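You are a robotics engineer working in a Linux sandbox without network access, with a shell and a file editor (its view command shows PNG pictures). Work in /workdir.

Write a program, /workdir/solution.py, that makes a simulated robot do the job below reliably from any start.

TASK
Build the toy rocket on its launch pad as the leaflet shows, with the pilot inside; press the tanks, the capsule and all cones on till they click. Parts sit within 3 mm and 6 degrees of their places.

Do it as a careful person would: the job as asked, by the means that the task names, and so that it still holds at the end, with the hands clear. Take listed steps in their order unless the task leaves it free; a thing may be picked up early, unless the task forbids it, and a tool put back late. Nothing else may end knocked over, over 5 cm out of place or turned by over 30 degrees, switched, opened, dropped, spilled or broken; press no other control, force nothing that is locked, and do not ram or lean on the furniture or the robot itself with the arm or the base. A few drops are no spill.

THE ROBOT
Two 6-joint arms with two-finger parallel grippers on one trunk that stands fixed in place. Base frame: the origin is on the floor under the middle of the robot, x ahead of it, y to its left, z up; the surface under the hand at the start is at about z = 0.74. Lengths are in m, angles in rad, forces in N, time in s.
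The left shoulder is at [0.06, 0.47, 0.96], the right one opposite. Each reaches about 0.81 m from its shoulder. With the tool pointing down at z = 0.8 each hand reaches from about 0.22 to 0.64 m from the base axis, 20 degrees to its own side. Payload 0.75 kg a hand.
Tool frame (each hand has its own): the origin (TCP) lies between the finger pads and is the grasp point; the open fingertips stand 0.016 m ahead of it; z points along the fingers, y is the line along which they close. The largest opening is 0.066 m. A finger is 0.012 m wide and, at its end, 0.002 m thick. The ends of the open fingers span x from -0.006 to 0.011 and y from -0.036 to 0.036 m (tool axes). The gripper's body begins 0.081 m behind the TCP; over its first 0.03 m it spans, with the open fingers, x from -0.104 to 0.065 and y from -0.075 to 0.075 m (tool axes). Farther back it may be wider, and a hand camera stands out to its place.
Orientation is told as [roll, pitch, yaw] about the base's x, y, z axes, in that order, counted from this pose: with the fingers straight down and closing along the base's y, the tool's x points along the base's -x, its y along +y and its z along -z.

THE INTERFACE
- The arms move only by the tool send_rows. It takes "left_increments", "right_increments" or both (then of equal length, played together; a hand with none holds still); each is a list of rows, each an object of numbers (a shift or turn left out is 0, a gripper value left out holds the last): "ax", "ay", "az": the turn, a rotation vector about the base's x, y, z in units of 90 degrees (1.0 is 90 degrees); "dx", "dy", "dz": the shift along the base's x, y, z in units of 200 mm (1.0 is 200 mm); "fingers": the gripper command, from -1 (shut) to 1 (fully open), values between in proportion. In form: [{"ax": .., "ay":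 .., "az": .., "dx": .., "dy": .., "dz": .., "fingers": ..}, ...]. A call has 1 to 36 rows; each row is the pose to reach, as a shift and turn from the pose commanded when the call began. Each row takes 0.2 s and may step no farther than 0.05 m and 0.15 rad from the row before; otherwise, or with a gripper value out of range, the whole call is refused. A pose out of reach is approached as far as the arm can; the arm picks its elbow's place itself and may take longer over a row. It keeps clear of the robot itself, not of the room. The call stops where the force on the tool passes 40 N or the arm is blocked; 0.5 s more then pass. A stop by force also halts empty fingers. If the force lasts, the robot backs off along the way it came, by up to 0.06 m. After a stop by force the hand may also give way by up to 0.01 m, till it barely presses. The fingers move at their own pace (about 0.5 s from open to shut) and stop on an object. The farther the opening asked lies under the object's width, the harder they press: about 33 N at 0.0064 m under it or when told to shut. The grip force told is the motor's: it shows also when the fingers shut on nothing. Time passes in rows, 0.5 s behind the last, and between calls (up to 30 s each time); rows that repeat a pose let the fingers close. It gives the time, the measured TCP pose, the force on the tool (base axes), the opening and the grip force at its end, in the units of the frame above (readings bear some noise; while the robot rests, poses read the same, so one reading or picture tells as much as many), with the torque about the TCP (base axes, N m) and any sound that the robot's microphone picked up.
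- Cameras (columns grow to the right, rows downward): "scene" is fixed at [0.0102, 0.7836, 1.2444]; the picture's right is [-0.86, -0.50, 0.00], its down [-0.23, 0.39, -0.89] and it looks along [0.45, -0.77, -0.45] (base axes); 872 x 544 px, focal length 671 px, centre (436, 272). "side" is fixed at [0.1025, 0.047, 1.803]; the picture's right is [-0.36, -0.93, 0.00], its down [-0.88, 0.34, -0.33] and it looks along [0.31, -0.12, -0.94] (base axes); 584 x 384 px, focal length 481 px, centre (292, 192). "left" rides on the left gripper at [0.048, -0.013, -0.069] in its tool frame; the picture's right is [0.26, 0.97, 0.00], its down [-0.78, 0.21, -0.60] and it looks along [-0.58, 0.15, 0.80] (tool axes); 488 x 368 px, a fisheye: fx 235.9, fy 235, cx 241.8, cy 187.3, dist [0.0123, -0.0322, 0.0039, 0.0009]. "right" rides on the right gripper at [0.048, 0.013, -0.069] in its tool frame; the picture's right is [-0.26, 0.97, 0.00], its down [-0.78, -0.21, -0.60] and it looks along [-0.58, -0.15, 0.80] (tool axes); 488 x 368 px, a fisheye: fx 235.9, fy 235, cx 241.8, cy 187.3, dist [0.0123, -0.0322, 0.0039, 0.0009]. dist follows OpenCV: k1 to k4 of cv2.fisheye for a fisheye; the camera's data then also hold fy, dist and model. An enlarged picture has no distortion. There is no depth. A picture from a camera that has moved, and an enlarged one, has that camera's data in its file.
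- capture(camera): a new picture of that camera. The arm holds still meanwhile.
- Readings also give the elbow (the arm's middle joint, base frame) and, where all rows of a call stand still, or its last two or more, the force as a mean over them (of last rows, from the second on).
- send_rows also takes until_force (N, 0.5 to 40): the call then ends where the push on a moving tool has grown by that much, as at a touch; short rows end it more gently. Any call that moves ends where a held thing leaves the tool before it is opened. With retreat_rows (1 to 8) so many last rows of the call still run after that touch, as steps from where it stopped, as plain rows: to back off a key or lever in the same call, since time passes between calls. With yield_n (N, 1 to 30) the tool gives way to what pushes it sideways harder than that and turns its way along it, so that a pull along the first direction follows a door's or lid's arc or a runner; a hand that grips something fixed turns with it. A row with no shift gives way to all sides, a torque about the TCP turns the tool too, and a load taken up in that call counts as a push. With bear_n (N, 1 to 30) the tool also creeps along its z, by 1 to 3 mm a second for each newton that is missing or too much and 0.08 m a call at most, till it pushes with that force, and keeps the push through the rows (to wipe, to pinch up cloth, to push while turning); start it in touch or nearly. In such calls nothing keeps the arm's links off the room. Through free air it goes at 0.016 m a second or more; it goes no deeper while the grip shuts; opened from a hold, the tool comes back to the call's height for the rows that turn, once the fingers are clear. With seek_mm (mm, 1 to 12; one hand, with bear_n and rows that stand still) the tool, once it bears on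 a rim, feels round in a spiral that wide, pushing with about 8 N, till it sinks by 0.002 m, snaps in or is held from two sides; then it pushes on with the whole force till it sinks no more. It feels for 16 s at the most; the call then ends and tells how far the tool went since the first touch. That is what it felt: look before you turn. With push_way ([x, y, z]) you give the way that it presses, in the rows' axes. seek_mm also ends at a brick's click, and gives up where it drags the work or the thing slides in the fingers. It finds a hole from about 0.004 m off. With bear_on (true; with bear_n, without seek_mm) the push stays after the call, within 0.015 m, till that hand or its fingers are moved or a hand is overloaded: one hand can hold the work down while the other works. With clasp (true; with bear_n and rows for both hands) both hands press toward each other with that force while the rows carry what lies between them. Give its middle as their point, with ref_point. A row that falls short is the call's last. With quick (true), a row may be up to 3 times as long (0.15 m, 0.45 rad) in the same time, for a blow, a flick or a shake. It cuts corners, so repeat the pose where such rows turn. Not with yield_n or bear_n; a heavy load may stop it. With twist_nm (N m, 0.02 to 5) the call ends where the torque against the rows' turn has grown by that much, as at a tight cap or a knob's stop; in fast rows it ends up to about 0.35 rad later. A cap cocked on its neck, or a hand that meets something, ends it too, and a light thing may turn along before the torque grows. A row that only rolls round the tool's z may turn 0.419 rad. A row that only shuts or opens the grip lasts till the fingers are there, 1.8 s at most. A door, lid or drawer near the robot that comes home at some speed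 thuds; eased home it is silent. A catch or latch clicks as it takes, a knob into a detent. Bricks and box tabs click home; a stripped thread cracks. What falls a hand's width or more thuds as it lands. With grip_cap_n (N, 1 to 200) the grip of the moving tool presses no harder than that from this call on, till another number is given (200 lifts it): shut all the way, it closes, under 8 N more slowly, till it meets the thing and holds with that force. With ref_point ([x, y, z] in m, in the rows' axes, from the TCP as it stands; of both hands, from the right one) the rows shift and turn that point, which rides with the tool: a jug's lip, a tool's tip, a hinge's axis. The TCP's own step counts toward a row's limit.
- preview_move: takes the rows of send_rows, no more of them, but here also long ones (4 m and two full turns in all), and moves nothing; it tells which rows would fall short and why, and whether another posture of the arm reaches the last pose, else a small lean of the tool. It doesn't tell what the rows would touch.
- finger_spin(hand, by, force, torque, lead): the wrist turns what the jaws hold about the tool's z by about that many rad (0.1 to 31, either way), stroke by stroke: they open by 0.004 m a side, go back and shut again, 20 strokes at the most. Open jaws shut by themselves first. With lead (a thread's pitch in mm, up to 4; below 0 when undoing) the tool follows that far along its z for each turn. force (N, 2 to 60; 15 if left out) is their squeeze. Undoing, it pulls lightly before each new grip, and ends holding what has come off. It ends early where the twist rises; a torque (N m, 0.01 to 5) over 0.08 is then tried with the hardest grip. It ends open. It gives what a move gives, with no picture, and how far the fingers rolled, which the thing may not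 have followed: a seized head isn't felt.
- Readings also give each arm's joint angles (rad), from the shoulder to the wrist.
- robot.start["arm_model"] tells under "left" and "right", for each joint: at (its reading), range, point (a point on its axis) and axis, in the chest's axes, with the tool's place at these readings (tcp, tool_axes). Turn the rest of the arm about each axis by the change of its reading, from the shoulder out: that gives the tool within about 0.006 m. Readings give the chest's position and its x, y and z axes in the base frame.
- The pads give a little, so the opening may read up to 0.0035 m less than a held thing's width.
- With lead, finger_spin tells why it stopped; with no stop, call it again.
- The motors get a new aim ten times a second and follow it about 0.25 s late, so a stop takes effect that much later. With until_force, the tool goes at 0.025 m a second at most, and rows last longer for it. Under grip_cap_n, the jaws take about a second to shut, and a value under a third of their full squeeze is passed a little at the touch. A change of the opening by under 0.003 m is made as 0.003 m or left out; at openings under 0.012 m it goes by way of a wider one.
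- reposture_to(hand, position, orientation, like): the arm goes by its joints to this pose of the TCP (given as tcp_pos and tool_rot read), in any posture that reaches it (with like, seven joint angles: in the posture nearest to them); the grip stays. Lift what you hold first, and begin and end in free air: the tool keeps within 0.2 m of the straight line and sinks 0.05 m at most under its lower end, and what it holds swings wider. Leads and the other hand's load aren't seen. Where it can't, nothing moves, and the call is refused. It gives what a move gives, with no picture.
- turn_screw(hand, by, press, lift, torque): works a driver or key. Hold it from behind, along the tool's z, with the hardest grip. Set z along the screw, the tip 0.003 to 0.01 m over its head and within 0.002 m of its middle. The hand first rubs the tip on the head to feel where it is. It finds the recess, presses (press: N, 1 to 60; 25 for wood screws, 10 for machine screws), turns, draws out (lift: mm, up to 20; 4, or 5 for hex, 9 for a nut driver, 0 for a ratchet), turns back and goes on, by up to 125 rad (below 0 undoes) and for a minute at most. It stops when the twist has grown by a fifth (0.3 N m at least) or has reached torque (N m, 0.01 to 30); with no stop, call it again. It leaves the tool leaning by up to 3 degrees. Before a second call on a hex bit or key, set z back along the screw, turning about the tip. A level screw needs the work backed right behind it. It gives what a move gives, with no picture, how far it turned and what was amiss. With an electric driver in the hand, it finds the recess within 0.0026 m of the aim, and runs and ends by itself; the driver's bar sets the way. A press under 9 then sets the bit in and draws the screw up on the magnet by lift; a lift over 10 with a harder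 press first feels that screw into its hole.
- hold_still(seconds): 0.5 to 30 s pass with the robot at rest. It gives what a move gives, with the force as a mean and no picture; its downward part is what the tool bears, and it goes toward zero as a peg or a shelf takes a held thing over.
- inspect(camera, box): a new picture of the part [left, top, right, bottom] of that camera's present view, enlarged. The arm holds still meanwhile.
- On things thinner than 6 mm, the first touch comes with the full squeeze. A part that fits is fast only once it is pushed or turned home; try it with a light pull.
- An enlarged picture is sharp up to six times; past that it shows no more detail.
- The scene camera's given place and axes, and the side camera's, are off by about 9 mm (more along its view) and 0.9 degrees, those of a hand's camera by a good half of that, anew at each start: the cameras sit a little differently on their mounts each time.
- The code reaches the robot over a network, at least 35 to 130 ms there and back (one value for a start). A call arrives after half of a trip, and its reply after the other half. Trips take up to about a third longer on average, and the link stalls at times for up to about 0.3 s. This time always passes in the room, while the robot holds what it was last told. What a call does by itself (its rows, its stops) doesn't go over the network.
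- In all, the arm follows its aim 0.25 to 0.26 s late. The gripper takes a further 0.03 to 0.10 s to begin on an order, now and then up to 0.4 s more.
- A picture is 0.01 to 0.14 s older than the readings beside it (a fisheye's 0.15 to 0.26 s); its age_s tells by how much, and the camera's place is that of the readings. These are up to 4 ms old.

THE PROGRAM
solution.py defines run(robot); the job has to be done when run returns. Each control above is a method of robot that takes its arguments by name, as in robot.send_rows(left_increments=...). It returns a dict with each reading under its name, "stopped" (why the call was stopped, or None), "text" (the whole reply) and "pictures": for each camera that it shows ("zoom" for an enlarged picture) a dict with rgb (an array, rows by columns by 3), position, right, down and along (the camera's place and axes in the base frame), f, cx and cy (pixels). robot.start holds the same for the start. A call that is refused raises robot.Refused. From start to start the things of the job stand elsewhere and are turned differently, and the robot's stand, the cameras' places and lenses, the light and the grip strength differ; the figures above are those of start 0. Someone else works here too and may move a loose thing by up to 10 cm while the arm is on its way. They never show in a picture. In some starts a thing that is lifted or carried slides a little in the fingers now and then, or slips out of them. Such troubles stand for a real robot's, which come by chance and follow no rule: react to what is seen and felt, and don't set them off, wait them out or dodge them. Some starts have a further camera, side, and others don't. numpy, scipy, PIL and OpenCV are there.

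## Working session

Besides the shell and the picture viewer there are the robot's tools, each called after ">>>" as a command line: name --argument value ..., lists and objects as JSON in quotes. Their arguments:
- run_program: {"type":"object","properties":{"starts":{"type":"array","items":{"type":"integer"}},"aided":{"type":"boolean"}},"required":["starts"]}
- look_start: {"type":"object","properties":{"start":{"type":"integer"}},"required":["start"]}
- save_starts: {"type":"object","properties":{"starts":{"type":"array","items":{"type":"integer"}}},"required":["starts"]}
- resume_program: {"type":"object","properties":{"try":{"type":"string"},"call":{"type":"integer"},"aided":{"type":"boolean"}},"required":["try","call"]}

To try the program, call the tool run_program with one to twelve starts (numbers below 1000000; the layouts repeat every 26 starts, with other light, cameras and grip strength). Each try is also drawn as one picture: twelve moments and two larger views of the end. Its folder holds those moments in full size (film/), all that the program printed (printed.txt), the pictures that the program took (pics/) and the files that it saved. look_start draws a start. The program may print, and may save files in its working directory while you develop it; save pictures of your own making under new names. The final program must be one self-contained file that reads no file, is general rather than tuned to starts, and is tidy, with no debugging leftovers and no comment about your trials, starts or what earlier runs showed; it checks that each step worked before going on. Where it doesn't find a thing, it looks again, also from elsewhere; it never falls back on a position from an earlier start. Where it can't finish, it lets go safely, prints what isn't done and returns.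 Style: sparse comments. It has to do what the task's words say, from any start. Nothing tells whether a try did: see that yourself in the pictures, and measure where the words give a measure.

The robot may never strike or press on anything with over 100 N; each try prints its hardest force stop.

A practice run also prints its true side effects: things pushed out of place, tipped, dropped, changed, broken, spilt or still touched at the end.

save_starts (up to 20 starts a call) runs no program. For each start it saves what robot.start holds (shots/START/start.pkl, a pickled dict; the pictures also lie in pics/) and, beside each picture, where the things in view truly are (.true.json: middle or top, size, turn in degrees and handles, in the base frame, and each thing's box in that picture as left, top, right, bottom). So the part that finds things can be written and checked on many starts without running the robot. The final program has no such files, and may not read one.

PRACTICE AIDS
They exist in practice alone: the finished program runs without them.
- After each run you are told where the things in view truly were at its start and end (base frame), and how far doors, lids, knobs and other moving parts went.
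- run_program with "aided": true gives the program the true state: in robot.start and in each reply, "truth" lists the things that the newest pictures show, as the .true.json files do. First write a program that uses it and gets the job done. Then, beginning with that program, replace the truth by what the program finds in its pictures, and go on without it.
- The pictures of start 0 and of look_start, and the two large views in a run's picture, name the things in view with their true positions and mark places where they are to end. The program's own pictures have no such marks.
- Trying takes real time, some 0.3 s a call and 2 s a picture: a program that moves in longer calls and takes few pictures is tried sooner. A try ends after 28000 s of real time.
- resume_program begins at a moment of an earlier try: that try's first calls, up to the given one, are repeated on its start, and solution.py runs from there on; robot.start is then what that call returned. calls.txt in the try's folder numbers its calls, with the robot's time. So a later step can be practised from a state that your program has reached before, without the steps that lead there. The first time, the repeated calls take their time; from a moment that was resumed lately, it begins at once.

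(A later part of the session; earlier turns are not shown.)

```bash
cd /workdir; cat dev/main_drop.py; cat dev/drop.json; cat build.py
```

```text
import sys; sys.path.insert(0,'/workdir/dev')
from dbg import *
# dev harness: lets chosen parts fall once, to practise the recovery
CFG=json.load(open('/workdir/dev/drop.json'))
def run(robot):
    out=sys.stdout; sys.stdout=open('log.txt','w',buffering=1)
    job,fresh=begin(robot); end='ALL DONE'
    rng=np.random.default_rng(int(abs(robot.start['left_tcp_pos'][0])*1e4)+CFG['seed'])
    drops=[list(d) for d in CFG['drops'] if rng.random()<d[2]]
    print('drops',drops)
    _pick=Job.pick
    def pick(self,kind,seats):
        part=_pick(self,kind,seats); arm=part.arm
        d=next((d for d in drops if d[0]==kind.name),None)
        if d is None or part.awkward or lean(part.T)>.4: return part
        drops.remove(d)
        if d[1]=='here':
            arm.move(turned(arm.tool(),arm.tool()[:3,1]*rng.uniform(-.3,.3),FINGERTIP))
        else:
            room=cv2.erode(((self.free|(self.floor>TABLE))&(self.terrain().height<=TABLE+.007)).astype(np.uint8),disc({'booster':.08,'fin':.022}.get(kind.name,.05)))>0
            spots=Survey.grid(TABLE)[room]; spot=spots[np.linalg.norm(spots[:,:2]-([rng.uniform(.35,.55),arm.sign*rng.uniform(.15,.4)] if kind.name!='fin' else part.T[:2,3]+rng.uniform(-.05,.05,2)),axis=1).argmin()]
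            yaw=heading(spot-arm.chain.shoulder)+rng.uniform(-1.2,1.2)
            T=pointing(spot,0,yaw)@part.hold
            tilt=np.arcsin(T[:3,2]@level(yaw))
            G=max((pointing(spot,t,yaw) for t in (-.6,.9)),key=lambda G:lean(G@part.hold)) if kind.name!='fin' else pose(rot(level(yaw)*rng.choice([-.5,.5]))@pointing(spot,.3,yaw)[:3,:3],spot)
            G=shifted(G,(TABLE+.03-corners(part.shape,G@part.hold)[:,2].min())*UP)
            arm.move(*self.over(arm,G,part),G)
        arm.grip(OPEN); arm.rise(.05); print('DROPPED',d,part.T[:3,3],(arm.tool()@part.hold)[:3,3])
        raise Trouble('dropped on purpose')
    Job.pick=pick
    try:
        job.persist(job.explore)
        print(job.pad.T[:3,3],heading(job.pad.T[:3,0])/DEG)
        print([(p.kind.name,(p.T[:2,3]*1e3).round().astype(int).tolist()) for p in job.loose])
        save(job,'explored')
        job.persist(job.move_pad,job.station(),np.pi); print(job.pad.T[:3,3],heading(job.pad.T[:3,0])/DEG); save(job,'pad')
        todo=[(KINDS[n],ss) for n,ss in STEPS for s in ss][:CFG['steps']]
        for kind,s in todo:
            job.persist(job.add,kind,s); save(job,kind.name)
        job.persist(job.leave)
    except Exception: end=traceback.format_exc(); print(end); end=end[-120:]
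    flush(); sys.stdout=out
    print(len(job.built),'built;',sum(l.startswith('Trouble') for l in open('log.txt')),'troubles;',end)
_sh=Job.spare_hold
def sh(self,part):
    by=_sh(self,part)
    if by is not None: print('     HOLD',by.grip)
    return by
Job.spare_hold=sh
_bm=vis.best_meeting
def bm(giver,taker,part,place,terrain):
    G,T=_bm(giver,taker,part,place,terrain); S=inv(part.hold)
    print('     meeting',T[:3,3],round(lean(T)/DEG),'clash',clashes(part.by,S,part.kind,[G]),(giver.joints(T@S)/DEG).round(),(taker.joints(T@G)/DEG).round()); return G,T
vis.best_meeting=bm
{"seed":11,"steps":17,"drops":[["bell","here",0.2],["tail","here",0.15],["fuel","here",0.15],["booster","here",0.2],["yoke","here",0.2],["cone","here",0.35],["oxygen","here",0.2],["adapter","here",0.2],["capsule","here",0.2],["pilot","here",0.35],["nose","here",0.25]]}
import glob
head='''"""Builds the toy rocket on its launch pad.

The hand cameras find the parts by fitting their outlines, the pad serves to calibrate the arms, and each
part is lined up with its seat in pictures that show both before it is lowered and pressed home.
"""
'''
s=head+'\n\n\n'.join(open(f).read().strip('\n') for f in sorted(glob.glob('/workdir/src/*.py')))+'\n'
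s=''.join(l for l in s.splitlines(True) if not l.rstrip().endswith('# dbg'))
open('/workdir/solution.py','w').write(s); compile(s,'solution.py','exec'); print(len(s.splitlines()),'lines')
```

```bash
cd /workdir; sed -n 283,415p src/h_job.py
```

```text
            self.sight(arm, part, 0.008 if attempt else 0.025)
            grasp = grasp if attempt else plan()
            miss = gap(shifted(part.T @ grasp, (by.over + 0.025) * UP), arm.tool())
            if norm(miss[:3]) < 0.005 and norm(miss[3:]) < 5 * DEG:
                break
        part.grasps.append(grasp)
        self.straddle(arm, part, by, grasp)
        taken = arm.tool()
        arm.grip(0.0)
        print(f"     width {arm.width*1e3:.1f} of {by.width*1e3:.0f}")  # dbg
        if abs(arm.width + 0.0015 - by.width) > min(0.005, by.width / 2):
            arm.grip(by.opening)
            raise Trouble(f"the fingers did not close on the {by.name}")
        hold = inv(taken) @ part.T
        part.hold = part.gripped = shifted(hold, [0, -apply(hold, by.grip)[1], 0])
        part.arm, part.by, part.taken, part.snaps = arm, by, taken, arm.snaps

    def let_go(self, arm, part):
        """Eases off, opens the fingers and draws them up."""
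        arm.play([arm.q + 0.5 * arm.lag])
        arm.grip(min(OPEN, part.by.width + 0.014))
        part.hold = None
        arm.rise(part.by.over + 0.022)

    def hand_over(self, part, place):
        """Holds a part out to the other hand, which takes it in the way it goes on."""
        giver, taker, opening = self.use(part.arm), self.other(part.arm), part.by.opening
        part.T = giver.tool() @ part.hold
        self.sight(giver, part, 0.008)
        part.hold = inv(giver.tool()) @ part.T
        grasp, meeting = best_meeting(giver, taker, part, self.pad.T @ place, self.terrain())
        offer = meeting @ inv(part.hold)
        up, over = self.over(giver, offer, part)
        giver.move(shifted(up, max(over[2, 3] - up[2, 3], 0) * UP), over, offer)
        part.T = giver.tool() @ part.hold
        taker.move(shifted(part.T @ grasp, (part.kind.over + 0.07) * UP))
        try:
            self.take(taker, part, part.kind, lambda: grasp)
        except Trouble:
            taker.rise(0.07)
            raise
        part.awkward = False
        giver.grip(opening)
        giver.move(raised(giver.tool(giver.aim), -0.07))

    # ---- the pad

    def station(self):
        """The bare spot where both arms can work best, with the pegs across the right arm's way."""
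        room = self.free & (self.terrain(self.pad).height <= TABLE + 0.001)
        room = cv2.erode(room.astype(np.uint8), disc(0.084)) > 0
        room[Survey.index(self.pad.T[:3, 3])] = True
        spots = Survey.grid(TABLE)[room]
        spot = spots[np.linalg.norm(spots[:, :2] - STATION, axis=1).argmin()]
        return upright(spot, heading(self.arms["right"].chain.shoulder - spot) + np.pi / 2)

    def plan_move(self, way, turn):
        """The arm, hold, grasp and path that take the pad easiest and farthest by this way and turn."""
        pad, whole, terrain, options = self.pad, self.terrain(), self.terrain(self.pad), []
        kinds = [TAIL_ON_PAD] if self.built else [KINDS["pad"], ROUND_POST]
        for arm, kind in itertools.product(self.arms.values(), kinds):
            points = hand_points(kind.opening)
            grasps = [kind.grasp(tilt * DEG, w) for tilt in range(10, 55, 8) for w in kind.ways]
            firsts = [effort(arm, pad.T @ grasp, 0.04, whole, points) + 6 * (kind is ROUND_POST) for grasp in grasps]
            for k in np.argsort(firsts)[:24]:
                for s, t in itertools.product((1, 0.5) if norm(way) > 0.04 else (1,), (1, 0.5, 0.25, 0)):
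                    if t == 0 and norm(way) < 0.04:
                        continue
                    path = [shifted(pad.T, f * s * way) @ spun(f * t * turn) for f in np.arange(1, 7) / 6]
                    cost = max(effort(arm, T @ grasps[k], 0.04, terrain, points) for T in path[1::2])
                    left = 60 * (1 - s) * norm(way) + 3 * (1 - t) * abs(turn) + 3 * (s * t < 1)
                    options.append((firsts[k] + cost + left, arm, kind, grasps[k], path))
        print(f"     move {min(o[0] for o in options):.1f} {way.round(3)} {turn/DEG:.0f} {min(options, key=lambda o: o[0])[2].width:.3f}")  # dbg
        return min(options, key=lambda o: o[0])[1:]

    def move_pad(self, goal, period):
        """Brings the pad to a pose, by as many grips of its post or of the tail as that takes."""
        pad = self.pad
        for _ in range(8):
            way = (goal[:3, 3] - pad.T[:3, 3]) * [1, 1, 0]
            turn = wrap(heading(goal[:3, 0]) - heading(pad.T[:3, 0]), period)
            if norm(way) < (0.03 if self.built else 0.02) and abs(turn) < 9 * DEG:
                return
            arm, by, grasp, path = self.plan_move(way, turn)
            self.take(self.use(arm), pad, by, lambda: grasp)
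            lift = self.terrain(pad).highest(pad.T[:3, 3], path[-1][:3, 3], 0.075) - TABLE + 0.035
            lift = 0.006 if self.built else min(lift, 0.07)
            carried = [shifted(T, lift * UP) @ inv(pad.hold) for T in (pad.T, *path)]
            if not self.built:
                arm.rise(lift - 0.01)
            arm.move(*carried, shifted(carried[-1], -(lift + 0.004) * UP))
            pad.T = arm.tool() @ pad.hold
            pad.T = upright([*pad.T[:2, 3], path[-1][2, 3]], heading(pad.T[:3, 0]))
            self.let_go(arm, pad)
            self.sight(arm, pad, 0.02)
        raise Trouble("the launch pad does not get to its place")

    # ---- putting on

    def around(self, part, place):
        """Points that span a part on its seat and what lies under it."""
        return apply(self.pad.T @ place, np.vstack([part.shape.corners, np.array(square(35, -25)) * MM]))

    def slide(self, view, part, held, behind, unsure):
        """The fit of a held part that allows for its having slid or turned in the fingers, if clearly better."""
        loose, tool = part.doubt(0.006, 0.15), part.arm.tool()
        across = unit(np.cross(tool[:3, 1], UP))
        guesses = [shifted(part.T, (x * across - z * UP) * MM) for x in (-5, 0, 5) for z in range(0, 17, 4)]
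        if held.score < 0.55:
            axes = [tool[:3, 1]] + [part.T[:3, 2]] * (not part.kind.round)
            guesses += [turned(part.T, a * axis, part.by.grip) for axis in axes for a in (-0.3, -0.15, 0.15, 0.3)]
        slid = bettered(view, part.shape, held, guesses, loose, behind) if unsure else held
        slid = max(slid, locate(view, part.shape, slid.T, 0.008, loose, behind), key=lambda f: f.score)
        if slid.score < held.score + 0.03:
            return held
        part.gripped = inv(tool) @ slid.T
        return slid

    def compare(self, arm, part, place, unsure=False):
        """Fits the held part and the rocket in one picture; gives the part's pose in the frame of its seat."""
        rocket, pad = self.rocket(), self.pad
        part.T = arm.tool() @ part.hold
        view = arm.look(np.vstack([corners(part.shape, part.T), self.around(part, place)]), 15)
        for first in (True, False):
            behind = [(rocket, pad.T)]
            held = fit(view, part.shape, arm.tool() @ part.gripped, part.doubt(0.002, 0.02), behind, (6, 3), part.T)
            if first:
                held = self.slide(view, part, held, behind, unsure)
            part.T = held.T
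            before = [(part.shape, part.T)]
            base = fit(view, rocket, pad.T, pad.doubt(0.003, 0.015), before, (24, 12, 6, 3) if first else (6, 3))
            hidden = base.count < 25 and (inv(pad.T @ place) @ part.T)[2, 3] > part.kind.entry + 0.025
            if first and not hidden and (unsure or base.score < 0.5):
```

```bash
cd /workdir; cat src/e_arm.py; cat dev/dbg.py dev/ed.py
```

```text
# ---------------------------------------------------------------- the arms

TABLE = 0.74
OPEN = 0.066
FLAW_SIZE = np.r_[[0.04] * 6, [0.006] * 3, [0.007] * 3, [0.01] * 7]
STIFFNESS = np.array([250, 255, 250, 35, 100, 8])
SAG = np.array([0, -0.022, -0.011, 0, 0, 0])
FRICTION = np.array([0.005, 0.014, 0.009, 0.002, 0.002, 0.006])
FINGERTIP = np.array([0.003, 0.0, 0.012])
USUAL_FLAWS = np.r_[np.zeros(12), 0.0, 0.02, 0.01, -0.015, -0.008, 0.0, 0.005]


class Trouble(Exception):
    """A step did not go as planned and may be tried again."""


def about_z(a):
    c, s = np.cos(a), np.sin(a)
    return np.array([[c, -s, 0], [s, c, 0], [0, 0, 1]])


def about_y(a):
    c, s = np.cos(a), np.sin(a)
    return np.array([[c, 0, s], [0, 1, 0], [-s, 0, c]])


def pointing(p, tilt, yaw):
    """The tool at p, its fingers swung out from straight down by tilt, toward yaw."""
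    return pose(about_z(yaw) @ about_y(np.pi - tilt), p)


class Chain:
    """The nominal kinematics of an arm: shoulder, elbow and a spherical wrist."""

    def __init__(self, start, side):
        model = start["arm_model"][side]
        point = np.array(model["point"])
        self.shoulder = point[1] + np.round(start["chest position"], 2)
        upper = point[3] - point[1]
        self.upper, self.fore, self.hand = norm(upper), norm(point[5] - point[3]), norm(model["tcp"] - point[5])
        self.crook = np.arctan2(upper @ np.cross(model["axis"][1], UP), upper[2]) - model["at"][1]
        self.limits = np.delete(model["range"], 2, 0)
        self.stretch = 0.98 * (self.upper + self.fore)

    def forward(self, q):
        base = about_z(q[0])
        fore = base @ about_y(q[1] + q[2])
        R = fore @ about_z(q[3]) @ about_y(q[4]) @ about_z(q[5])
        elbow = self.shoulder + self.upper * (base @ about_y(q[1] + self.crook))[:, 2]
        return pose(R, elbow + self.fore * fore[:, 2] + self.hand * R[:, 2])

    def inverse(self, T):
        """The joints for pose T; a wrist out of reach is drawn in toward the shoulder."""
        w = T[:3, 3] - self.hand * T[:3, 2] - self.shoulder
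        out = min(np.hypot(w[0], w[1]), np.sqrt(max(self.stretch ** 2 - w[2] ** 2, 0.01)))
        d, pitch = np.hypot(out, w[2]), np.arctan2(out, w[2])
        a, b = (np.arccos(np.clip((u * u + d * d - v * v) / (2 * u * d), -1, 1))
                for u, v in ((self.upper, self.fore), (self.fore, self.upper)))
        M = (about_z(heading(w)) @ about_y(pitch + b)).T @ T[:3, :3]
        return np.array([heading(w), pitch - a - self.crook, a + b + self.crook, np.arctan2(M[1, 2], M[0, 2]),
                         np.arccos(np.clip(M[2, 2], -1, 1)), np.arctan2(M[2, 1], -M[2, 0])])

    def axes(self, q):
        """The joints' axes and a point on each."""
        base = about_z(q[0])
        fore = base @ about_y(q[1] + q[2])
        roll = fore @ about_z(q[3])
        elbow = self.shoulder + self.upper * (base @ about_y(q[1] + self.crook))[:, 2]
        wrist = elbow + self.fore * fore[:, 2]
        return (np.array([UP, base[:, 1], base[:, 1], fore[:, 2], roll[:, 1], (roll @ about_y(q[4]))[:, 2]]),
                np.array([self.shoulder, self.shoulder, elbow, wrist, wrist, wrist]))

    def bent(self, q, flaws):
        """How far the true joints lie from their readings: offsets and sag under gravity."""
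        axes = self.axes(q)[0]
        x, y, _ = axes[5]
        hand = axes @ [-y, x, 0]
        upper, fore, k = np.sin(q[1] + self.crook), np.sin(q[1] + q[2]), flaws[12:]
        return flaws[:6] + [0, k[0] * upper + k[1] * fore + k[2] * hand[1], k[3] * fore + k[4] * hand[2],
                            k[5] * hand[3], k[6] * hand[4], 0]


class Arm:
    """One arm with its camera. Poses are true ones, as far as the calibration (flaws, tip) knows."""

    def __init__(self, robot, side):
        self.robot, self.side, self.sign = robot, side, 1 if side == "left" else -1
        self.chain = Chain(robot.start, side)
        self.flaws, self.tip, self.gain = USUAL_FLAWS.copy(), np.zeros(3), 1.0
        self.snaps, self.adrift = 0, True
        self.read(robot.start)
        self.aim, self.lag = self.q, np.array([-0.0055, -0.007, -0.004, -0.003, -0.002, -0.006])
        self.settled, self.last_lag = np.zeros(6), self.lag
        self.lens = View(robot.start["pictures"][side])
        self.mount = inv(self.chain.forward(self.q)) @ self.lens.told
        self.seen_tip = apply(inv(self.mount), FINGERTIP)

    def read(self, reply):
        R = Rotation.from_euler("xyz", reply[self.side + "_tool_rot"]).as_matrix() @ about_y(np.pi)
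        self.q = self.chain.inverse(pose(R, reply[self.side + "_tcp_pos"]))
        self.width = reply[self.side + "_width"]
        self.force = np.array(reply[self.side + "_ft_force"])

    def call(self, control, **arguments):
        """Sends one call and listens for parts that snap home or pop off again."""
        try:
            reply = getattr(self.robot, control)(**arguments)
        except self.robot.Refused as refusal:
            raise Trouble(f"{control} was refused: {refusal}")
        heard = " ".join(line for line in reply["text"].splitlines() if line.startswith("heard"))
        self.snaps += heard.count("snap") - heard.count("pop")
        return reply

    def tool(self, q=None):
        q = self.q if q is None else q
        return self.chain.forward(q + self.chain.bent(q, self.flaws)) @ pose(None, self.tip)

    def hand(self):
        return fingers(self.width), self.tool()

    def camera(self, q, flaws=None):
        flaws = self.flaws if flaws is None else flaws
        return self.chain.forward(q + self.chain.bent(q, flaws)) @ nudged(self.mount, flaws[6:12])

    def tip_offset(self, flaws):
        return apply(nudged(self.mount, flaws[6:12]), self.seen_tip) - FINGERTIP

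    def joints(self, T):
        true = self.chain.inverse(T @ pose(None, -self.tip))
        return true - self.chain.bent(true - self.chain.bent(true, self.flaws), self.flaws)

    def play(self, qs, width=None):
        """Commands these joint readings one after the other, in as many rows as it takes."""
        steps = [self.aim]
        for q in np.clip(qs, *(self.chain.limits + [0.04, -0.04]).T):
            last = steps[-1]
            d = gap(self.chain.forward(q), self.chain.forward(last))
            n = int(max(norm(d[:3]) / 0.04, norm(d[3:]) / 0.13, np.abs(q - last).max() / 0.2)) + 1
            steps += [last + (q - last) * (i + 1) / n for i in range(n)]
        for first in range(1, len(steps), 36):
            origin, part = self.chain.forward(self.aim), steps[first:first + 36]
            moves = [gap(self.chain.forward(q), origin) / np.repeat([0.2, np.pi / 2], 3) for q in part]
            rows = [dict(zip(("dx", "dy", "dz", "ax", "ay", "az"), map(float, m))) for m in moves]
            if width is not None:
                rows[0]["fingers"] = float(np.clip(2 * width / OPEN - 1, -1, 1))
            reply = self.call("send_rows", **{self.side + "_increments": rows})
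            self.read(reply)
            self.aim = part[-1]
            self.adrift |= "out of reach" in reply["text"]
            behind = gap(self.chain.forward(self.aim), self.chain.forward(self.q))
            if reply["stopped"] or norm(behind[:3]) > 0.09 or norm(behind[3:]) > 0.4:
                self.aim, self.adrift = self.q, True
                raise Trouble(f"the {self.side} arm {reply['stopped'] or 'does not get there'}")

    def reset(self, q):
        """Goes to q by an absolute command, so that the commanded pose is known again."""
        T = self.chain.forward(q)
        angles = Rotation.from_matrix(T[:3, :3] @ about_y(np.pi)).as_euler("xyz")
        self.read(self.call("reposture_to", hand=self.side, position=T[:3, 3].tolist(), orientation=angles.tolist()))
        self.aim, self.adrift = q, False

    def route(self, poses):
        """Joints along straight lines through these poses; the wrist turns as its joints would."""
        qs = [self.aim]
        for T in poses:
            a, b = qs[-1], self.joints(T)
            p = self.tool(a)[:3, 3]
            d = gap(self.tool(b), self.tool(a))
            n = int(max(norm(d[:3]) / 0.033, norm(d[3:]) / 0.11, np.abs(b - a).max() / 0.11)) + 1
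            for s in np.arange(1, n) / n:
                between = a + s * (b - a)
                q = self.joints(pose(self.tool(between)[:3, :3], p + s * d[:3]))
                qs.append(q if np.abs(q - between).max() < 0.6 else between)
            qs += [b, b]
        return qs[1:]

    def move(self, *poses, width=None):
        self.play(self.route(poses), width)

    def grip(self, width):
        self.play([self.aim], width)

    def run_up(self, q):
        """A posture above q from which every joint comes down to q against its friction."""
        high = q + [0.014, -0.042, -0.03, 0, 0, 0]
        wrist = self.chain.axes(high)[1][5]
        R = self.chain.forward(q)[:3, :3]
        d = self.chain.inverse(pose(R, wrist + self.chain.hand * R[:, 2]))[3:] - q[3:]
        down = self.chain.inverse(shifted(self.chain.forward(q), -0.01 * UP))[3:] - q[3:]
        way = np.where(np.abs(down) > 0.002, -np.sign(down), np.where(d < 0, -1, 1))
        return np.r_[high[:3], q[3:] + way * np.maximum(way * d, 0.018)]

    def settle(self, T, via=(), width=None):
        """Comes down to T in the way that repeats best, allowing for the lag seen before."""
        q = self.joints(T)
        up = self.run_up(q) - q
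        way = np.r_[1, 1, 1, np.sign(up[3:])]
        again = np.abs(q - self.settled).max() < 0.08
        lag = self.last_lag if again else self.lag
        aim = q + lag * way
        lead = self.route([*via, self.tool(aim + up)])
        self.play(lead + [aim + s * up for s in (0.65, 0.35, 0.12, 0, 0)], width)
        seen = (aim - self.q) * way
        self.lag = self.lag + 0.2 * np.clip(seen - self.lag, -0.006, 0.006)
        self.settled, self.last_lag = q, lag + 0.8 * np.clip(seen - lag, -0.008, 0.008)

    def creep(self, shift, rows=3):
        """Goes on from the commanded pose by a short straight way."""
        T = self.tool(self.aim)
        self.play([self.joints(shifted(T, shift * min(k / rows, 1))) for k in range(1, rows + 2)])

    def rise(self, height):
        """Lifts the hand straight up, after taking up the joints' friction."""
        line = [self.joints(shifted(self.tool(), z * UP)) for z in np.linspace(0, height, int(height / 0.012) + 2)]
        slack = SAG + FRICTION * np.clip((line[-1] - line[0]) / 0.006, -1, 1)
        self.play([q + slack for q in line + line[-1:]])

    def sink(self, shift):
        """Creeps on in short steps and ends early where something holds the hand back."""
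        start, steps = self.tool()[:3, 3], int(norm(shift) / 0.007) + 1
        for k in range(1, steps + 1):
            self.creep(shift / steps, 2)
            if (start + shift * k / steps - self.tool()[:3, 3]) @ unit(shift) > 0.004:
                break

    def push(self, q, point, *forces):
        """From the command q, which brings a held part into touch, bears on it at a point with these forces."""
        axes, pivots = self.chain.axes(q)
        aims = [q + np.cross(axes, point - pivots) @ force / STIFFNESS for force in forces]
        self.play([(self.aim + aims[0]) / 2, *aims, aims[-1]])

    def wiggle(self, point, down):
        """Bears lightly on a held part that has caught, and leans it to all sides in turn."""
        touch = self.q + self.lag * [0, 1, 1, 0, 0, 0]
        sides = [5 * np.sin(np.pi * k / 26) ** 0.5 * level(k * np.pi / 6) for k in range(1, 26)]
        self.push(touch, point, *(5 * down + side for side in sides), 5 * down)

    def look(self, points=None, margin=10):
        """A picture, enlarged on these points if any are given. It carries the camera's pose."""
        picture = None
        if points is not None:
            uv = self.lens.project(apply(inv(self.camera(self.q)), points))
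            low, high = np.maximum(uv.min(0) - margin, 0), np.minimum(uv.max(0) + margin, self.lens.size)
            if (high - low).min() > 16 and (high - low).max() < 400:
                box = [int(v) for v in (*low, *high)]
                picture = self.call("inspect", camera=self.side, box=box)["pictures"]["zoom"]
        view = View(picture or self.call("capture", camera=self.side)["pictures"][self.side], self.gain)
        view.q = self.chain.inverse(view.told @ inv(self.mount))
        view.arm, view.width = self, self.width
        return self.placed(view)

    def placed(self, view):
        view.pose = self.camera(view.q)
        view.C = inv(view.pose)
        view.hand = (fingers(view.width), self.tool(view.q))
        return view


def calibrate(arms, T, sightings):
    """Fits the arms' flaws and the pad's place to (view, fit) sightings of it; gives that place and their misses."""
    n, seen = len(USUAL_FLAWS) * len(arms), []
    for view, found in sightings:
        R = np.kron(np.eye(2), view.C[:3, :3])
        doubt = 4 * np.linalg.inv(R @ found.info @ R.T) + np.diag(np.repeat([0.4 * MM, 0.2 * DEG], 3) ** 2)
        seen.append((view.arm, view.q, view.C @ found.T, np.linalg.cholesky(np.linalg.inv(doubt)).T))

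    def unpack(x):
        return dict(zip(arms, x[:n].reshape(len(arms), -1))), upright(x[n:n + 3], x[n + 3])

    def misfit(x):
        flaws, place = unpack(x)
        errors = [[(place[2, 3] - TABLE) / (2 * MM)]]
        for arm in arms:
            errors += [(flaws[arm] - USUAL_FLAWS) / FLAW_SIZE, arm.tip_offset(flaws[arm]) / (1.2 * MM)]
        for arm, q, S, weight in seen:
            e = weight @ gap(inv(arm.camera(q, flaws[arm])) @ place, S)
            errors.append(e / (1 + e @ e / 40) ** 0.35)
        return np.concatenate(errors)

    x = np.concatenate([arm.flaws for arm in arms] + [[*T[:2, 3], TABLE, heading(T[:3, 0])]])
    flaws, place = unpack(least_squares(misfit, x, x_scale=0.01, max_nfev=15, ftol=1e-3).x)
    for arm in arms:
        arm.flaws, arm.tip = flaws[arm], arm.tip_offset(flaws[arm])
    return place, np.array([norm(gap(arm.camera(q) @ S, place)[:3]) for arm, q, S, _ in seen])
"""dev only: logging hooks and checkpoints"""
import vis
from vis import *
from wrap import Logged
import traceback,resource
ST={'robot':None,'k':0,'ov':True,'last':{}}
_fit=vis.fit
def fit_(view,shape,T,stiffness,others=(),reaches=(16,8,4,3),start=None):
    f=_fit(view,shape,T,stiffness,others,reaches,start); f.shape=shape; f.others=others
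    L=view.__dict__.setdefault('fits',{}); key=id(shape)
    if key not in L or f.score>L[key].score-0.03 or len(reaches)==2: L[key]=f
    return f
vis.fit=fit_
_look=Arm.look
def flush():
    v=ST.pop('view',None)
    if v is None or not getattr(v,'fits',None) or not ST['ov']: return
    fs=list(v.fits.values()); v.fits={}
    im=draw(v,[(f.shape,v.C@f.T) for f in fs],k=1.5,others=[(v.hand[0],v.C@v.hand[1])])
    cv2.putText(im,f"{v.n} "+' '.join(f'{f.score:.2f}' for f in fs),(5,20),0,0.7,(0,255,255),2)
    os.makedirs('ov',exist_ok=True); cv2.imwrite(f'ov/{v.n:04d}.jpg',im)
    pickle.dump((v.picture|{'rgb':None},v.pose,v.hand[1],v.width,v.arm.gain,[(next((k for k,s in SHAPES.items() if s is f.shape),'rocket'),f.T) for f in fs],[(k.name,T) for k,T in ST['job'].built]),open(f'ov/{v.n:04d}.pkl','wb'))
def look(self,*a,**k):
    flush(); v=_look(self,*a,**k); v.n=self.robot.n; ST['view']=v; return v
Arm.look=look
def save(job,tag):
    robot=ST['robot']; flush()
    keep=[(a.robot,a.lens.colours,a.lens.rgb) for a in job.arms.values()]
    for a in job.arms.values(): a.robot=a.lens.colours=a.lens.rgb=None
    class P(pickle.Pickler):
        def persistent_id(s,o):
            if isinstance(o,Kind): return ('K',o.name)
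            if isinstance(o,Shape):
                for k,v in SHAPES.items():
                    if v is o: return ('S',k)
    P(open(f'ck_{robot.n}.pkl','wb')).dump(job)
    for a,k in zip(job.arms.values(),keep): a.robot,a.lens.colours,a.lens.rgb=k
    print(f'== {tag} call {robot.n} cpu {time.process_time():.0f} wall {time.time()-ST["t0"]:.0f} mem {resource.getrusage(0).ru_maxrss>>10}',flush=True)
def load(f):
    class U(vis._U):
        def persistent_load(s,p): return (KINDS if p[0]=='K' else SHAPES)[p[1]]
    return U(open(f,'rb')).load()
def begin(robot):
    ST['t0']=time.time()
    if 'arm_model' in robot.start and robot.start['clock']==0:
        robot=Logged(robot); job=Job(robot); fresh=True
    else:
        fs=[f for f in glob.glob('/workdir/runs/*/ck_*.pkl') if os.path.getmtime(f)>time.time()-12*3600]
        want=open('/workdir/dev/resume.txt').read().split()
        f=f'/workdir/runs/{want[0]}/ck_{want[1]}.pkl'
        robot=Logged(robot,int(want[1])); job=load(f); fresh=False
        for a in job.arms.values(): a.robot=robot
    ST['robot']=robot; ST['job']=job
    return job,fresh
def reload_view(run,n):
    pic,P,tool,w,gain,fits,built=unpickle(f'/workdir/runs/{run}/ov/{n:04d}.pkl')
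    if True:
        fs=sorted(glob.glob(f'/workdir/runs/{run}/pics/*.json'),key=lambda f:norm(np.array(json.load(open(f))['position'])-pic['position'])+abs(json.load(open(f))['f']-pic['f'])); f=[fs[0][:-4]+'png']
    pic['rgb']=cv2.imread(f[0])[...,::-1].copy(); v=View(pic,gain); v.pose=P; v.C=inv(P); v.hand=(fingers(w),tool); v.width=w
    rocket=Shape(Placed(SHAPES['pad'],np.eye(4)),*(Placed(SHAPES[k],T) for k,T in built))
    return v,dict(fits),rocket

def pack(v): return (v.picture,v.arm.gain,v.pose,v.hand[1],v.width,v.arm.side)
def unpack(p):
    pic,g,P,tool,w,side=p; v=View(pic,g); v.pose=P; v.C=inv(P); v.hand=(fingers(w),tool); v.width=w; v.side=side; return v
_play=Arm.play
def play(self,qs,*a,**k):
    q0=self.q; a0=self.aim
    try: _play(self,qs,*a,**k)
    finally:
        with open('lag.txt','a') as f: print(self.robot.n,self.sign,*np.r_[q0,(qs[-3] if len(qs)>2 else a0),self.aim,self.q,self.force,self.width].round(5),file=f)
Arm.play=play
def sub(p,a,b,new):
    s=open(p).read(); i=s.index(a); j=s.index(b,i) if b else len(s); open(p,'w').write(s[:i]+new+s[j:])
def rep(p,a,b):
    s=open(p).read(); assert a in s,a; open(p,'w').write(s.replace(a,b))
J,A,G,F,D,C,B=['/workdir/src/'+n+'.py' for n in('h_job','e_arm','g_plan','f_search','d_vision','c_models','b_shapes')]
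```

```bash
cd /workdir; ls runs/042_start20; cat runs/042_start20/log.txt | cut -c1-220 | tail -70; cat runs/042_start20/printed.txt | tail
```

```text
calls.txt
ck_35.pkl
ck_46.pkl
ck_77.pkl
film
film.png
lag.txt
log.txt
ov
pics
printed.txt
solution.py
drops [['yoke', 'here', 0.2], ['cone', 'here', 0.35], ['adapter', 'here', 0.2]]
     misses [0.1 1.7 0.2 0.4 0.  0.4 0.6]
[ 0.4992 -0.0505  0.739 ] 53.35356007188566
[('bell', [475, 379]), ('tail', [421, 266]), ('fuel', [406, 179]), ('oxygen', [632, 347]), ('adapter', [503, 251]), ('capsule', [488, 165]), ('pilot', [481, 308]), ('nose', [577, 194]), ('fin', [419, -395]), ('fin', [412
== explored call 35 cpu 26 wall 116 mem 258
     move 8.0 [-0.109  0.03   0.   ] -90 0.016
     sight pad 0.72 [-0.4  1.4 -1.2  0.   0.2  0. ]
     sight pad 0.71 [-0.9 -0.5 -1.  -0.1  0.   0. ]
     miss [0.8 0.4 1.5] False
     width 15.8 of 16
     sight pad 0.74 [ 2.  -0.8  0.7  0.   0.3 -0.2]
[ 0.3905 -0.0268  0.7397] -36.56608689372848
== pad call 46 cpu 27 wall 156 mem 258
     sight bell 0.57 [-0.5  2.7  1.4  0.8 -0.8  0. ]
     sight bell 0.64 [ 0.6 -2.7  0.6 -0.2  0.1 -0. ]
     sight bell 0.64 [ 0.2  0.3  0.3  0.1 -0.1 -0. ]
     miss [-0.2  1.2 -0.6] False
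     width 32.5 of 34
       0.72 0.67 [ 0.9  0.4 57.2 -0.5 -0.   0.2] [ 2.  -1.7  2.6]
       0.70 0.69 [-0.9 -0.1 44.7 -0.7  0.1  0.2] [0.1 1.2 2.1]
       0.71 0.68 [ 0.2 -0.1 46.1  0.4 -0.1  0. ] [ 1.4 -1.5  2. ]
     enter
       0.70 0.64 [ 0.3  0.1 34.8  1.4  0.3  0.1] [ 1.3 -1.7  1.6]
     down
       0.62 0.63 [-0.2  0.2 -0.1  1.3  0.4  0.5] [-2.4  3.8  6. ]
     check [ 0.5 -0.5 -0.5  0.   0.1 -0. ] 0.73 0.68
== bell call 77 cpu 31 wall 218 mem 258
     sight tail 0.75 [-0.4 -1.   1.3 -0.5  0.7 -0.1]
     sight tail 0.75 [-0.1 -0.1 -0.2  0.   0.1 -0.1]
     miss [-1.4 -0.6 -2.1] True
     sight tail 0.75 [-0.1 -0.1 -0.1  0.   0.  -0. ]
     miss [1.6 0.7 0.3] True
     sight tail 0.69 [-0.3  0.1  0.3 -0.1 -0.   0.1]
     sunk [1.  0.2 1.8]
     width 49.8 of 52
   [92 send_rows] stopped in row 23 (left hand): the held thing left the tool; the commanded pose is now the measured one
Trouble: the left arm stopped in row 23 (left hand): the held thing left the tool; the commanded pose is now the measured one.
     fallen [(0.24, array([0.33 , 0.183, 0.772]), 0), (0.24, array([0.336, 0.204, 0.772]), 0), (0.2, array([0.342, 0.237, 0.772]), 0), (0.19, array([0.345, 0.258, 0.772]), 0), (0.39, array([0.329, 0.195, 0.76 ]), 101), (
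     fallen [(0.31, array([ 0.267, -0.627,  0.772]), 0), (0.32, array([ 0.276, -0.603,  0.772]), 0), (0.35, array([ 0.315, -0.588,  0.772]), 0), (0.3, array([ 0.261, -0.648,  0.772]), 0), (0.37, array([ 0.272, -0.622,  0
Trouble: no tail is in sight.
     fallen [(0.21, array([0.339, 0.216, 0.772]), 0), (0.22, array([0.333, 0.183, 0.772]), 0), (0.21, array([0.342, 0.237, 0.772]), 0), (0.21, array([0.429, 0.372, 0.772]), 0), (0.35, array([0.337, 0.213, 0.771]), 89), (
     fallen [(0.3, array([ 0.264, -0.63 ,  0.772]), 0), (0.3, array([ 0.273, -0.609,  0.772]), 0), (0.36, array([ 0.33 , -0.669,  0.772]), 0), (0.35, array([ 0.291, -0.669,  0.772]), 0), (0.35, array([ 0.272, -0.622,  0.
Trouble: no tail is in sight.
     fallen [(0.24, array([0.33 , 0.183, 0.772]), 0), (0.23, array([0.426, 0.372, 0.772]), 0), (0.2, array([0.339, 0.246, 0.772]), 0), (0.23, array([0.336, 0.213, 0.772]), 0), (0.26, array([0.334, 0.181, 0.771]), 76), (0
     fallen [(0.31, array([ 0.267, -0.627,  0.772]), 0), (0.33, array([ 0.315, -0.582,  0.772]), 0), (0.31, array([ 0.273, -0.606,  0.772]), 0), (0.36, array([ 0.333, -0.669,  0.772]), 0), (0.35, array([ 0.272, -0.622,  
Trouble: no tail is in sight.
     fallen [(0.25, array([0.426, 0.372, 0.772]), 0), (0.25, array([0.33 , 0.18 , 0.772]), 0), (0.21, array([0.342, 0.234, 0.772]), 0), (0.22, array([0.333, 0.21 , 0.772]), 0), (0.36, array([0.412, 0.36 , 0.773]), 92), (
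     fallen [(0.31, array([ 0.267, -0.63 ,  0.772]), 0), (0.32, array([ 0.273, -0.609,  0.772]), 0), (0.32, array([ 0.315, -0.582,  0.772]), 0), (0.37, array([ 0.333, -0.669,  0.772]), 0), (0.48, array([ 0.269, -0.631,  
     spare 742.2 0.052000000000000005 usual 413.3 [[-0.006, 0.007, 1.0, 0.308], [0.216, 0.976, -0.005, -0.661], [-0.976, 0.216, -0.007, 0.771]]
     sight tail 0.39 [ -1.8  18.9   0.9   2.5  -1.3 -33.5]
Trouble: the tail is not where it was.
     fallen [(0.24, array([0.33 , 0.183, 0.772]), 0), (0.23, array([0.333, 0.204, 0.772]), 0), (0.23, array([0.339, 0.225, 0.772]), 0), (0.27, array([0.423, 0.369, 0.772]), 0), (0.37, array([0.33 , 0.181, 0.764]), 91), (
     fallen [(0.29, array([ 0.264, -0.63 ,  0.772]), 0), (0.29, array([ 0.276, -0.606,  0.772]), 0), (0.33, array([ 0.315, -0.588,  0.772]), 0), (0.34, array([ 0.333, -0.666,  0.772]), 0), (0.38, array([ 0.272, -0.621,  
Trouble: no tail is in sight.
     fallen [(0.24, array([0.33 , 0.183, 0.772]), 0), (0.22, array([0.336, 0.228, 0.772]), 0), (0.18, array([0.339, 0.249, 0.772]), 0), (0.23, array([0.429, 0.372, 0.772]), 0), (0.38, array([0.328, 0.189, 0.764]), 102), 
     fallen [(0.32, array([ 0.267, -0.63 ,  0.772]), 0), (0.33, array([ 0.33 , -0.669,  0.772]), 0), (0.3, array([ 0.273, -0.609,  0.772]), 0), (0.39, array([ 0.291, -0.669,  0.772]), 0), (0.47, array([ 0.275, -0.622,  0
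Trouble: no tail is in sight.
     fallen [(0.25, array([0.426, 0.372, 0.772]), 0), (0.21, array([0.336, 0.201, 0.772]), 0), (0.2, array([0.339, 0.246, 0.772]), 0), (0.22, array([0.336, 0.225, 0.772]), 0), (0.35, array([0.409, 0.362, 0.772]), 86), (0
     fallen [(0.33, array([ 0.267, -0.627,  0.772]), 0), (0.29, array([ 0.276, -0.606,  0.772]), 0), (0.32, array([ 0.33 , -0.669,  0.772]), 0), (0.33, array([ 0.315, -0.585,  0.772]), 0), (0.49, array([ 0.271, -0.628,  
     spare 638.8 0.052000000000000005 usual 622.2 [[0.371, -0.027, 0.928, 0.242], [0.922, -0.106, -0.372, -0.627], [0.109, 0.994, -0.014, 0.761]]
     sight tail 0.25 [ -0.  -31.  -23.4  -2.5  -9.   25.2]
Trouble: the tail is not where it was.
Traceback (most recent call last):
  File "solution.py", line 39, in run
    job.persist(job.add,kind,s); save(job,kind.name)
    ~~~~~~~~~~~^^^^^^^^^^^^^^^^
  File "/workdir/src/h_job.py", line 664, in persist
    raise Trouble(last)
vis.Trouble: the tail is not where it was

1 built; 8 troubles; 
  File "/workdir/src/h_job.py", line 664, in persist
    raise Trouble(last)
vis.Trouble: the tail is not where it was
```

```bash
cd /workdir; for s in 43 16 27; do echo "=== $s"; grep -n "Trouble\|DROPPED\|^==\|drops\|fallen\|spare" runs/042_start$s/log.txt | cut -c1-260 | tail -40; done
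```

```text
=== 43
1:drops [['tail', 'here', 0.15], ['adapter', 'here', 0.2]]
5:== explored call 34 cpu 25 wall 142 mem 248
8:Trouble: the pad is not where it was.
17:== pad call 52 cpu 28 wall 190 mem 248
30:== bell call 79 cpu 30 wall 236 mem 248
39:DROPPED ['tail', 'here', 0.15] [0.3489 0.2534 0.7466] [0.3514 0.2498 0.8386]
40:Trouble: dropped on purpose.
41:     fallen [(0.7, array([0.348, 0.246, 0.772]), 0), (0.44, array([0.636, 0.255, 0.772]), 0), (0.46, array([0.636, 0.204, 0.772]), 0), (0.43, array([0.675, 0.252, 0.772]), 0), (0.74, array([0.349, 0.247, 0.767]), 168), (0.75, array([0.349, 0.247, 0.767]), 1
42:     spare 0.1 0.052000000000000005 usual 331.2 [[0.108, 0.994, 0.025, 0.348], [0.974, -0.11, 0.2, 0.241], [0.201, 0.003, -0.98, 0.794]]
78:Trouble: the tail and the rocket do not show as they should.
80:Trouble: the tail and the rocket do not show as they should.
81:     fallen [(0.47, array([0.648, 0.249, 0.772]), 0), (0.41, array([0.639, 0.201, 0.772]), 0), (0.4, array([0.627, 0.252, 0.772]), 0), (0.43, array([0.672, 0.252, 0.772]), 0), (0.61, array([0.642, 0.25 , 0.77 ]), 78), (0.52, array([0.643, 0.198, 0.772]), 91
82:     spare 22.5 0.052000000000000005 usual 247.2 [[0.825, 0.525, 0.211, 0.636], [0.06, 0.289, -0.955, 0.275], [-0.563, 0.801, 0.207, 0.764]]
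91:Trouble: the tail is not where it was.
92:     fallen [(0.42, array([0.654, 0.246, 0.772]), 0), (0.49, array([0.678, 0.258, 0.772]), 0), (0.43, array([0.678, 0.237, 0.772]), 0), (0.28, array([0.45 , 0.087, 0.772]), 0), (0.57, array([0.655, 0.246, 0.768]), 95), (0.51, array([0.678, 0.257, 0.769]), 9
93:     spare 76.7 0.052000000000000005 usual 404.2 [[0.84, 0.368, 0.398, 0.645], [0.39, 0.1, -0.915, 0.27], [-0.377, 0.924, -0.059, 0.769]]
96:Trouble: the tail is not where it was.
97:     fallen [(0.52, array([0.663, 0.255, 0.772]), 0), (0.43, array([0.642, 0.252, 0.772]), 0), (0.24, array([0.453, 0.084, 0.772]), 0), (0.43, array([0.672, 0.234, 0.772]), 0), (0.57, array([0.656, 0.246, 0.767]), 95), (0.57, array([0.654, 0.209, 0.767]), 8
98:     spare 118.6 0.052000000000000005 usual 332.5 [[0.556, -0.828, -0.069, 0.662], [-0.056, 0.045, -0.997, 0.235], [0.829, 0.559, -0.021, 0.762]]
101:Trouble: the tail is not where it was.
102:     fallen [(0.44, array([0.66 , 0.252, 0.772]), 0), (0.48, array([0.681, 0.258, 0.772]), 0), (0.42, array([0.639, 0.255, 0.772]), 0), (0.39, array([0.642, 0.204, 0.772]), 0), (0.57, array([0.653, 0.245, 0.768]), 99), (0.52, array([0.677, 0.257, 0.77 ]), 
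103:     spare 9.4 0.052000000000000005 usual 407.5 [[0.766, 0.537, 0.353, 0.644], [0.378, 0.068, -0.923, 0.27], [-0.52, 0.841, -0.151, 0.772]]
106:Trouble: the tail is not where it was.
107:     fallen [(0.46, array([0.663, 0.249, 0.772]), 0), (0.43, array([0.639, 0.249, 0.772]), 0), (0.44, array([0.666, 0.216, 0.772]), 0), (0.46, array([0.684, 0.258, 0.772]), 0), (0.55, array([0.66 , 0.246, 0.763]), 90), (0.48, array([0.642, 0.212, 0.773]), 
108:     spare 48.3 0.052000000000000005 usual 401.2 [[0.801, 0.46, 0.384, 0.651], [0.332, 0.193, -0.923, 0.271], [-0.498, 0.867, 0.002, 0.761]]
113:Trouble: the tail is not where it was.
119:    raise Trouble(last)
120:vis.Trouble: the tail is not where it was
=== 16
1:drops [['bell', 'here', 0.2], ['yoke', 'here', 0.2], ['oxygen', 'here', 0.2], ['pilot', 'here', 0.35], ['nose', 'here', 0.25]]
5:== explored call 34 cpu 25 wall 136 mem 248
13:== pad call 45 cpu 27 wall 172 mem 248
19:DROPPED ['bell', 'here', 0.2] [0.373  0.3773 0.7472] [0.3728 0.3755 0.8381]
20:Trouble: dropped on purpose.
21:     fallen [(0.64, array([0.366, 0.375, 0.755]), 0), (0.28, array([0.246, 0.198, 0.755]), 0), (0.19, array([0.264, 0.219, 0.755]), 0), (0.28, array([0.363, 0.354, 0.755]), 0), (0.63, array([0.366, 0.375, 0.754]), 12), (0.63, array([0.366, 0.375, 0.754]), 1
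36:== bell call 105 cpu 45 wall 310 mem 249
51:== tail call 135 cpu 50 wall 375 mem 249
70:== fin call 167 cpu 54 wall 442 mem 249
93:== fin call 203 cpu 60 wall 542 mem 249
114:== fin call 241 cpu 67 wall 658 mem 249
130:== fin call 265 cpu 72 wall 732 mem 249
151:== fuel call 300 cpu 77 wall 809 mem 249
167:== booster call 329 cpu 82 wall 875 mem 249
180:== booster call 352 cpu 88 wall 932 mem 249
186:DROPPED ['yoke', 'here', 0.2] [ 0.562  -0.3203  0.7617] [ 0.5615 -0.3228  0.835 ]
187:Trouble: dropped on purpose.
188:     fallen [(0.66, array([ 0.561, -0.324,  0.763]), 0), (0.32, array([ 0.261, -0.222,  0.763]), 0), (0.15, array([ 0.255, -0.306,  0.763]), 0), (0.35, array([ 0.246, -0.243,  0.763]), 0), (0.74, array([ 0.561, -0.324,  0.766]), 169), (0.74, array([ 0.561,
189:     spare 0.2 0.052000000000000005 usual 528.8 [[-0.045, -0.996, 0.08, 0.561], [-0.981, 0.059, 0.183, -0.325], [-0.187, -0.07, -0.98, 0.769]]
208:Trouble: the yoke and the rocket do not show as they should.
217:== yoke call 430 cpu 132 wall 1214 mem 281
236:== cone call 461 cpu 141 wall 1301 mem 281
256:== cone call 495 cpu 150 wall 1397 mem 281
263:DROPPED ['oxygen', 'here', 0.2] [0.6001 0.3755 0.7467] [0.5955 0.3798 0.8167]
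264:Trouble: dropped on purpose.
265:     fallen [(0.59, array([0.6  , 0.381, 0.766]), 0), (0.2, array([0.348, 0.174, 0.766]), 0), (0.18, array([0.345, 0.153, 0.766]), 0), (0.34, array([0.609, 0.402, 0.766]), 0), (0.59, array([0.598, 0.379, 0.768]), 2), (0.58, array([0.598, 0.38 , 0.768]), 2)
266:     spare 0.7 0.052000000000000005 usual 455.8 [[-0.26, -0.818, 0.514, 0.593], [-0.728, 0.515, 0.452, 0.375], [-0.635, -0.256, -0.729, 0.776]]
285:Trouble: the oxygen and the rocket do not show as they should.
324:Trouble: the oxygen does not go in.
366:Trouble: the oxygen does not go in.
369:Trouble: the oxygen and the rocket do not show as they should.
416:Trouble: the oxygen does not go in.
429:Trouble: the right arm stopped in row 3 (right hand): the force on the tool passed its limit at 40 N (the readings are from after the stop); the commanded pose is now the measured one.
440:Trouble: the right arm stopped in row 5 (right hand): the force on the tool passed its limit at 42 N (the readings are from after the stop); the commanded pose is now the measured one.
446:    raise Trouble(last)
447:vis.Trouble: the right arm stopped in row 5 (right hand): the force on the tool passed its limit at 42 N (the readings are from after the stop); the commanded pose is now the measured one
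=== 27
82:== fin call 168 cpu 44 wall 441 mem 255
136:== fin call 263 cpu 62 wall 736 mem 255
152:== fin call 290 cpu 67 wall 794 mem 255
175:== fuel call 328 cpu 74 wall 896 mem 255
192:== booster call 360 cpu 81 wall 976 mem 255
208:== booster call 389 cpu 88 wall 1050 mem 255
220:== yoke call 410 cpu 93 wall 1107 mem 255
235:== cone call 433 cpu 98 wall 1175 mem 276
252:== cone call 460 cpu 107 wall 1263 mem 276
270:== oxygen call 492 cpu 116 wall 1354 mem 299
277:DROPPED ['adapter', 'here', 0.2] [0.5427 0.3008 0.7468] [0.5392 0.2979 0.828 ]
278:Trouble: dropped on purpose.
279:     fallen [(0.67, array([0.54 , 0.297, 0.76 ]), 0), (0.3, array([0.327, 0.267, 0.76 ]), 0), (0.39, array([0.582, 0.642, 0.76 ]), 0), (0.26, array([0.729, 0.429, 0.76 ]), 0), (0.67, array([0.538, 0.295, 0.765]), 11), (0.33, array([0.731, 0.434, 0.765]), 1
297:== adapter call 549 cpu 151 wall 1535 mem 305
316:== capsule call 580 cpu 162 wall 1620 mem 305
322:DROPPED ['pilot', 'here', 0.35] [0.5539 0.3615 0.7457] [0.548  0.3686 0.8225]
323:Trouble: dropped on purpose.
324:     fallen [(0.64, array([0.546, 0.369, 0.761]), 0), (0.72, array([0.546, 0.37 , 0.756]), 179), (0.72, array([0.546, 0.37 , 0.756]), 179), (0.73, array([0.546, 0.369, 0.755]), 178)]
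325:     spare 0.0 0.015 usual 488.2 [[-0.763, 0.647, -0.001, 0.545], [0.647, 0.762, -0.013, 0.37], [-0.008, -0.011, -1.0, 0.772]]
334:Trouble: the pilot is not where it was.
335:     fallen [(0.64, array([0.546, 0.369, 0.761]), 0), (0.74, array([0.546, 0.369, 0.755]), 179), (0.74, array([0.546, 0.369, 0.755]), 179), (0.34, array([0.538, 0.368, 0.754]), 98)]
336:     spare 0.0 0.015 usual 489.8 [[-0.079, 0.997, 0.013, 0.545], [0.997, 0.079, 0.01, 0.369], [0.009, 0.013, -1.0, 0.772]]
341:Trouble: the pilot is not where it was.
342:     fallen [(0.64, array([0.546, 0.369, 0.761]), 0), (0.73, array([0.545, 0.369, 0.755]), 179), (0.73, array([0.545, 0.369, 0.755]), 179), (0.31, array([0.54 , 0.37 , 0.751]), 84)]
343:     spare 0.0 0.015 usual 488.8 [[0.591, 0.807, 0.004, 0.545], [0.806, -0.591, 0.01, 0.369], [0.01, -0.003, -1.0, 0.771]]
348:Trouble: the pilot is not where it was.
349:     fallen [(0.64, array([0.546, 0.369, 0.761]), 0), (0.73, array([0.546, 0.37 , 0.756]), 179), (0.73, array([0.546, 0.37 , 0.756]), 179), (0.72, array([0.545, 0.369, 0.755]), 179)]
350:     spare 0.0 0.015 usual 488.7 [[0.614, 0.789, 0.002, 0.546], [0.789, -0.614, -0.011, 0.37], [-0.007, 0.009, -1.0, 0.772]]
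357:Trouble: the pilot is not where it was.
358:     fallen [(0.64, array([0.546, 0.369, 0.761]), 0), (0.74, array([0.546, 0.37 , 0.756]), 179), (0.74, array([0.546, 0.37 , 0.756]), 179), (0.35, array([0.541, 0.371, 0.751]), 100)]
359:     spare 0.0 0.015 usual 494.1 [[-0.702, -0.712, 0.024, 0.545], [-0.712, 0.702, -0.002, 0.37], [-0.015, -0.018, -1.0, 0.772]]
369:Trouble: the pilot is not where it was.
370:     fallen [(0.66, array([0.546, 0.369, 0.761]), 0), (0.71, array([0.546, 0.37 , 0.756]), 180), (0.71, array([0.546, 0.37 , 0.756]), 180), (0.33, array([0.539, 0.37 , 0.752]), 95)]
371:     spare 0.0 0.015 usual 490.5 [[-0.018, 1.0, 0.007, 0.546], [1.0, 0.018, -0.01, 0.37], [-0.01, 0.007, -1.0, 0.772]]
380:Trouble: the pilot is not where it was.
381:     fallen [(0.66, array([0.546, 0.369, 0.761]), 0), (0.74, array([0.545, 0.369, 0.756]), 179), (0.74, array([0.545, 0.369, 0.756]), 179), (0.35, array([0.539, 0.369, 0.754]), 103)]
382:     spare 0.0 0.015 usual 488.7 [[-0.242, 0.97, 0.011, 0.545], [0.97, 0.242, 0.005, 0.369], [0.002, 0.012, -1.0, 0.772]]
391:Trouble: the pilot is not where it was.
397:    raise Trouble(last)
398:vis.Trouble: the pilot is not where it was
```

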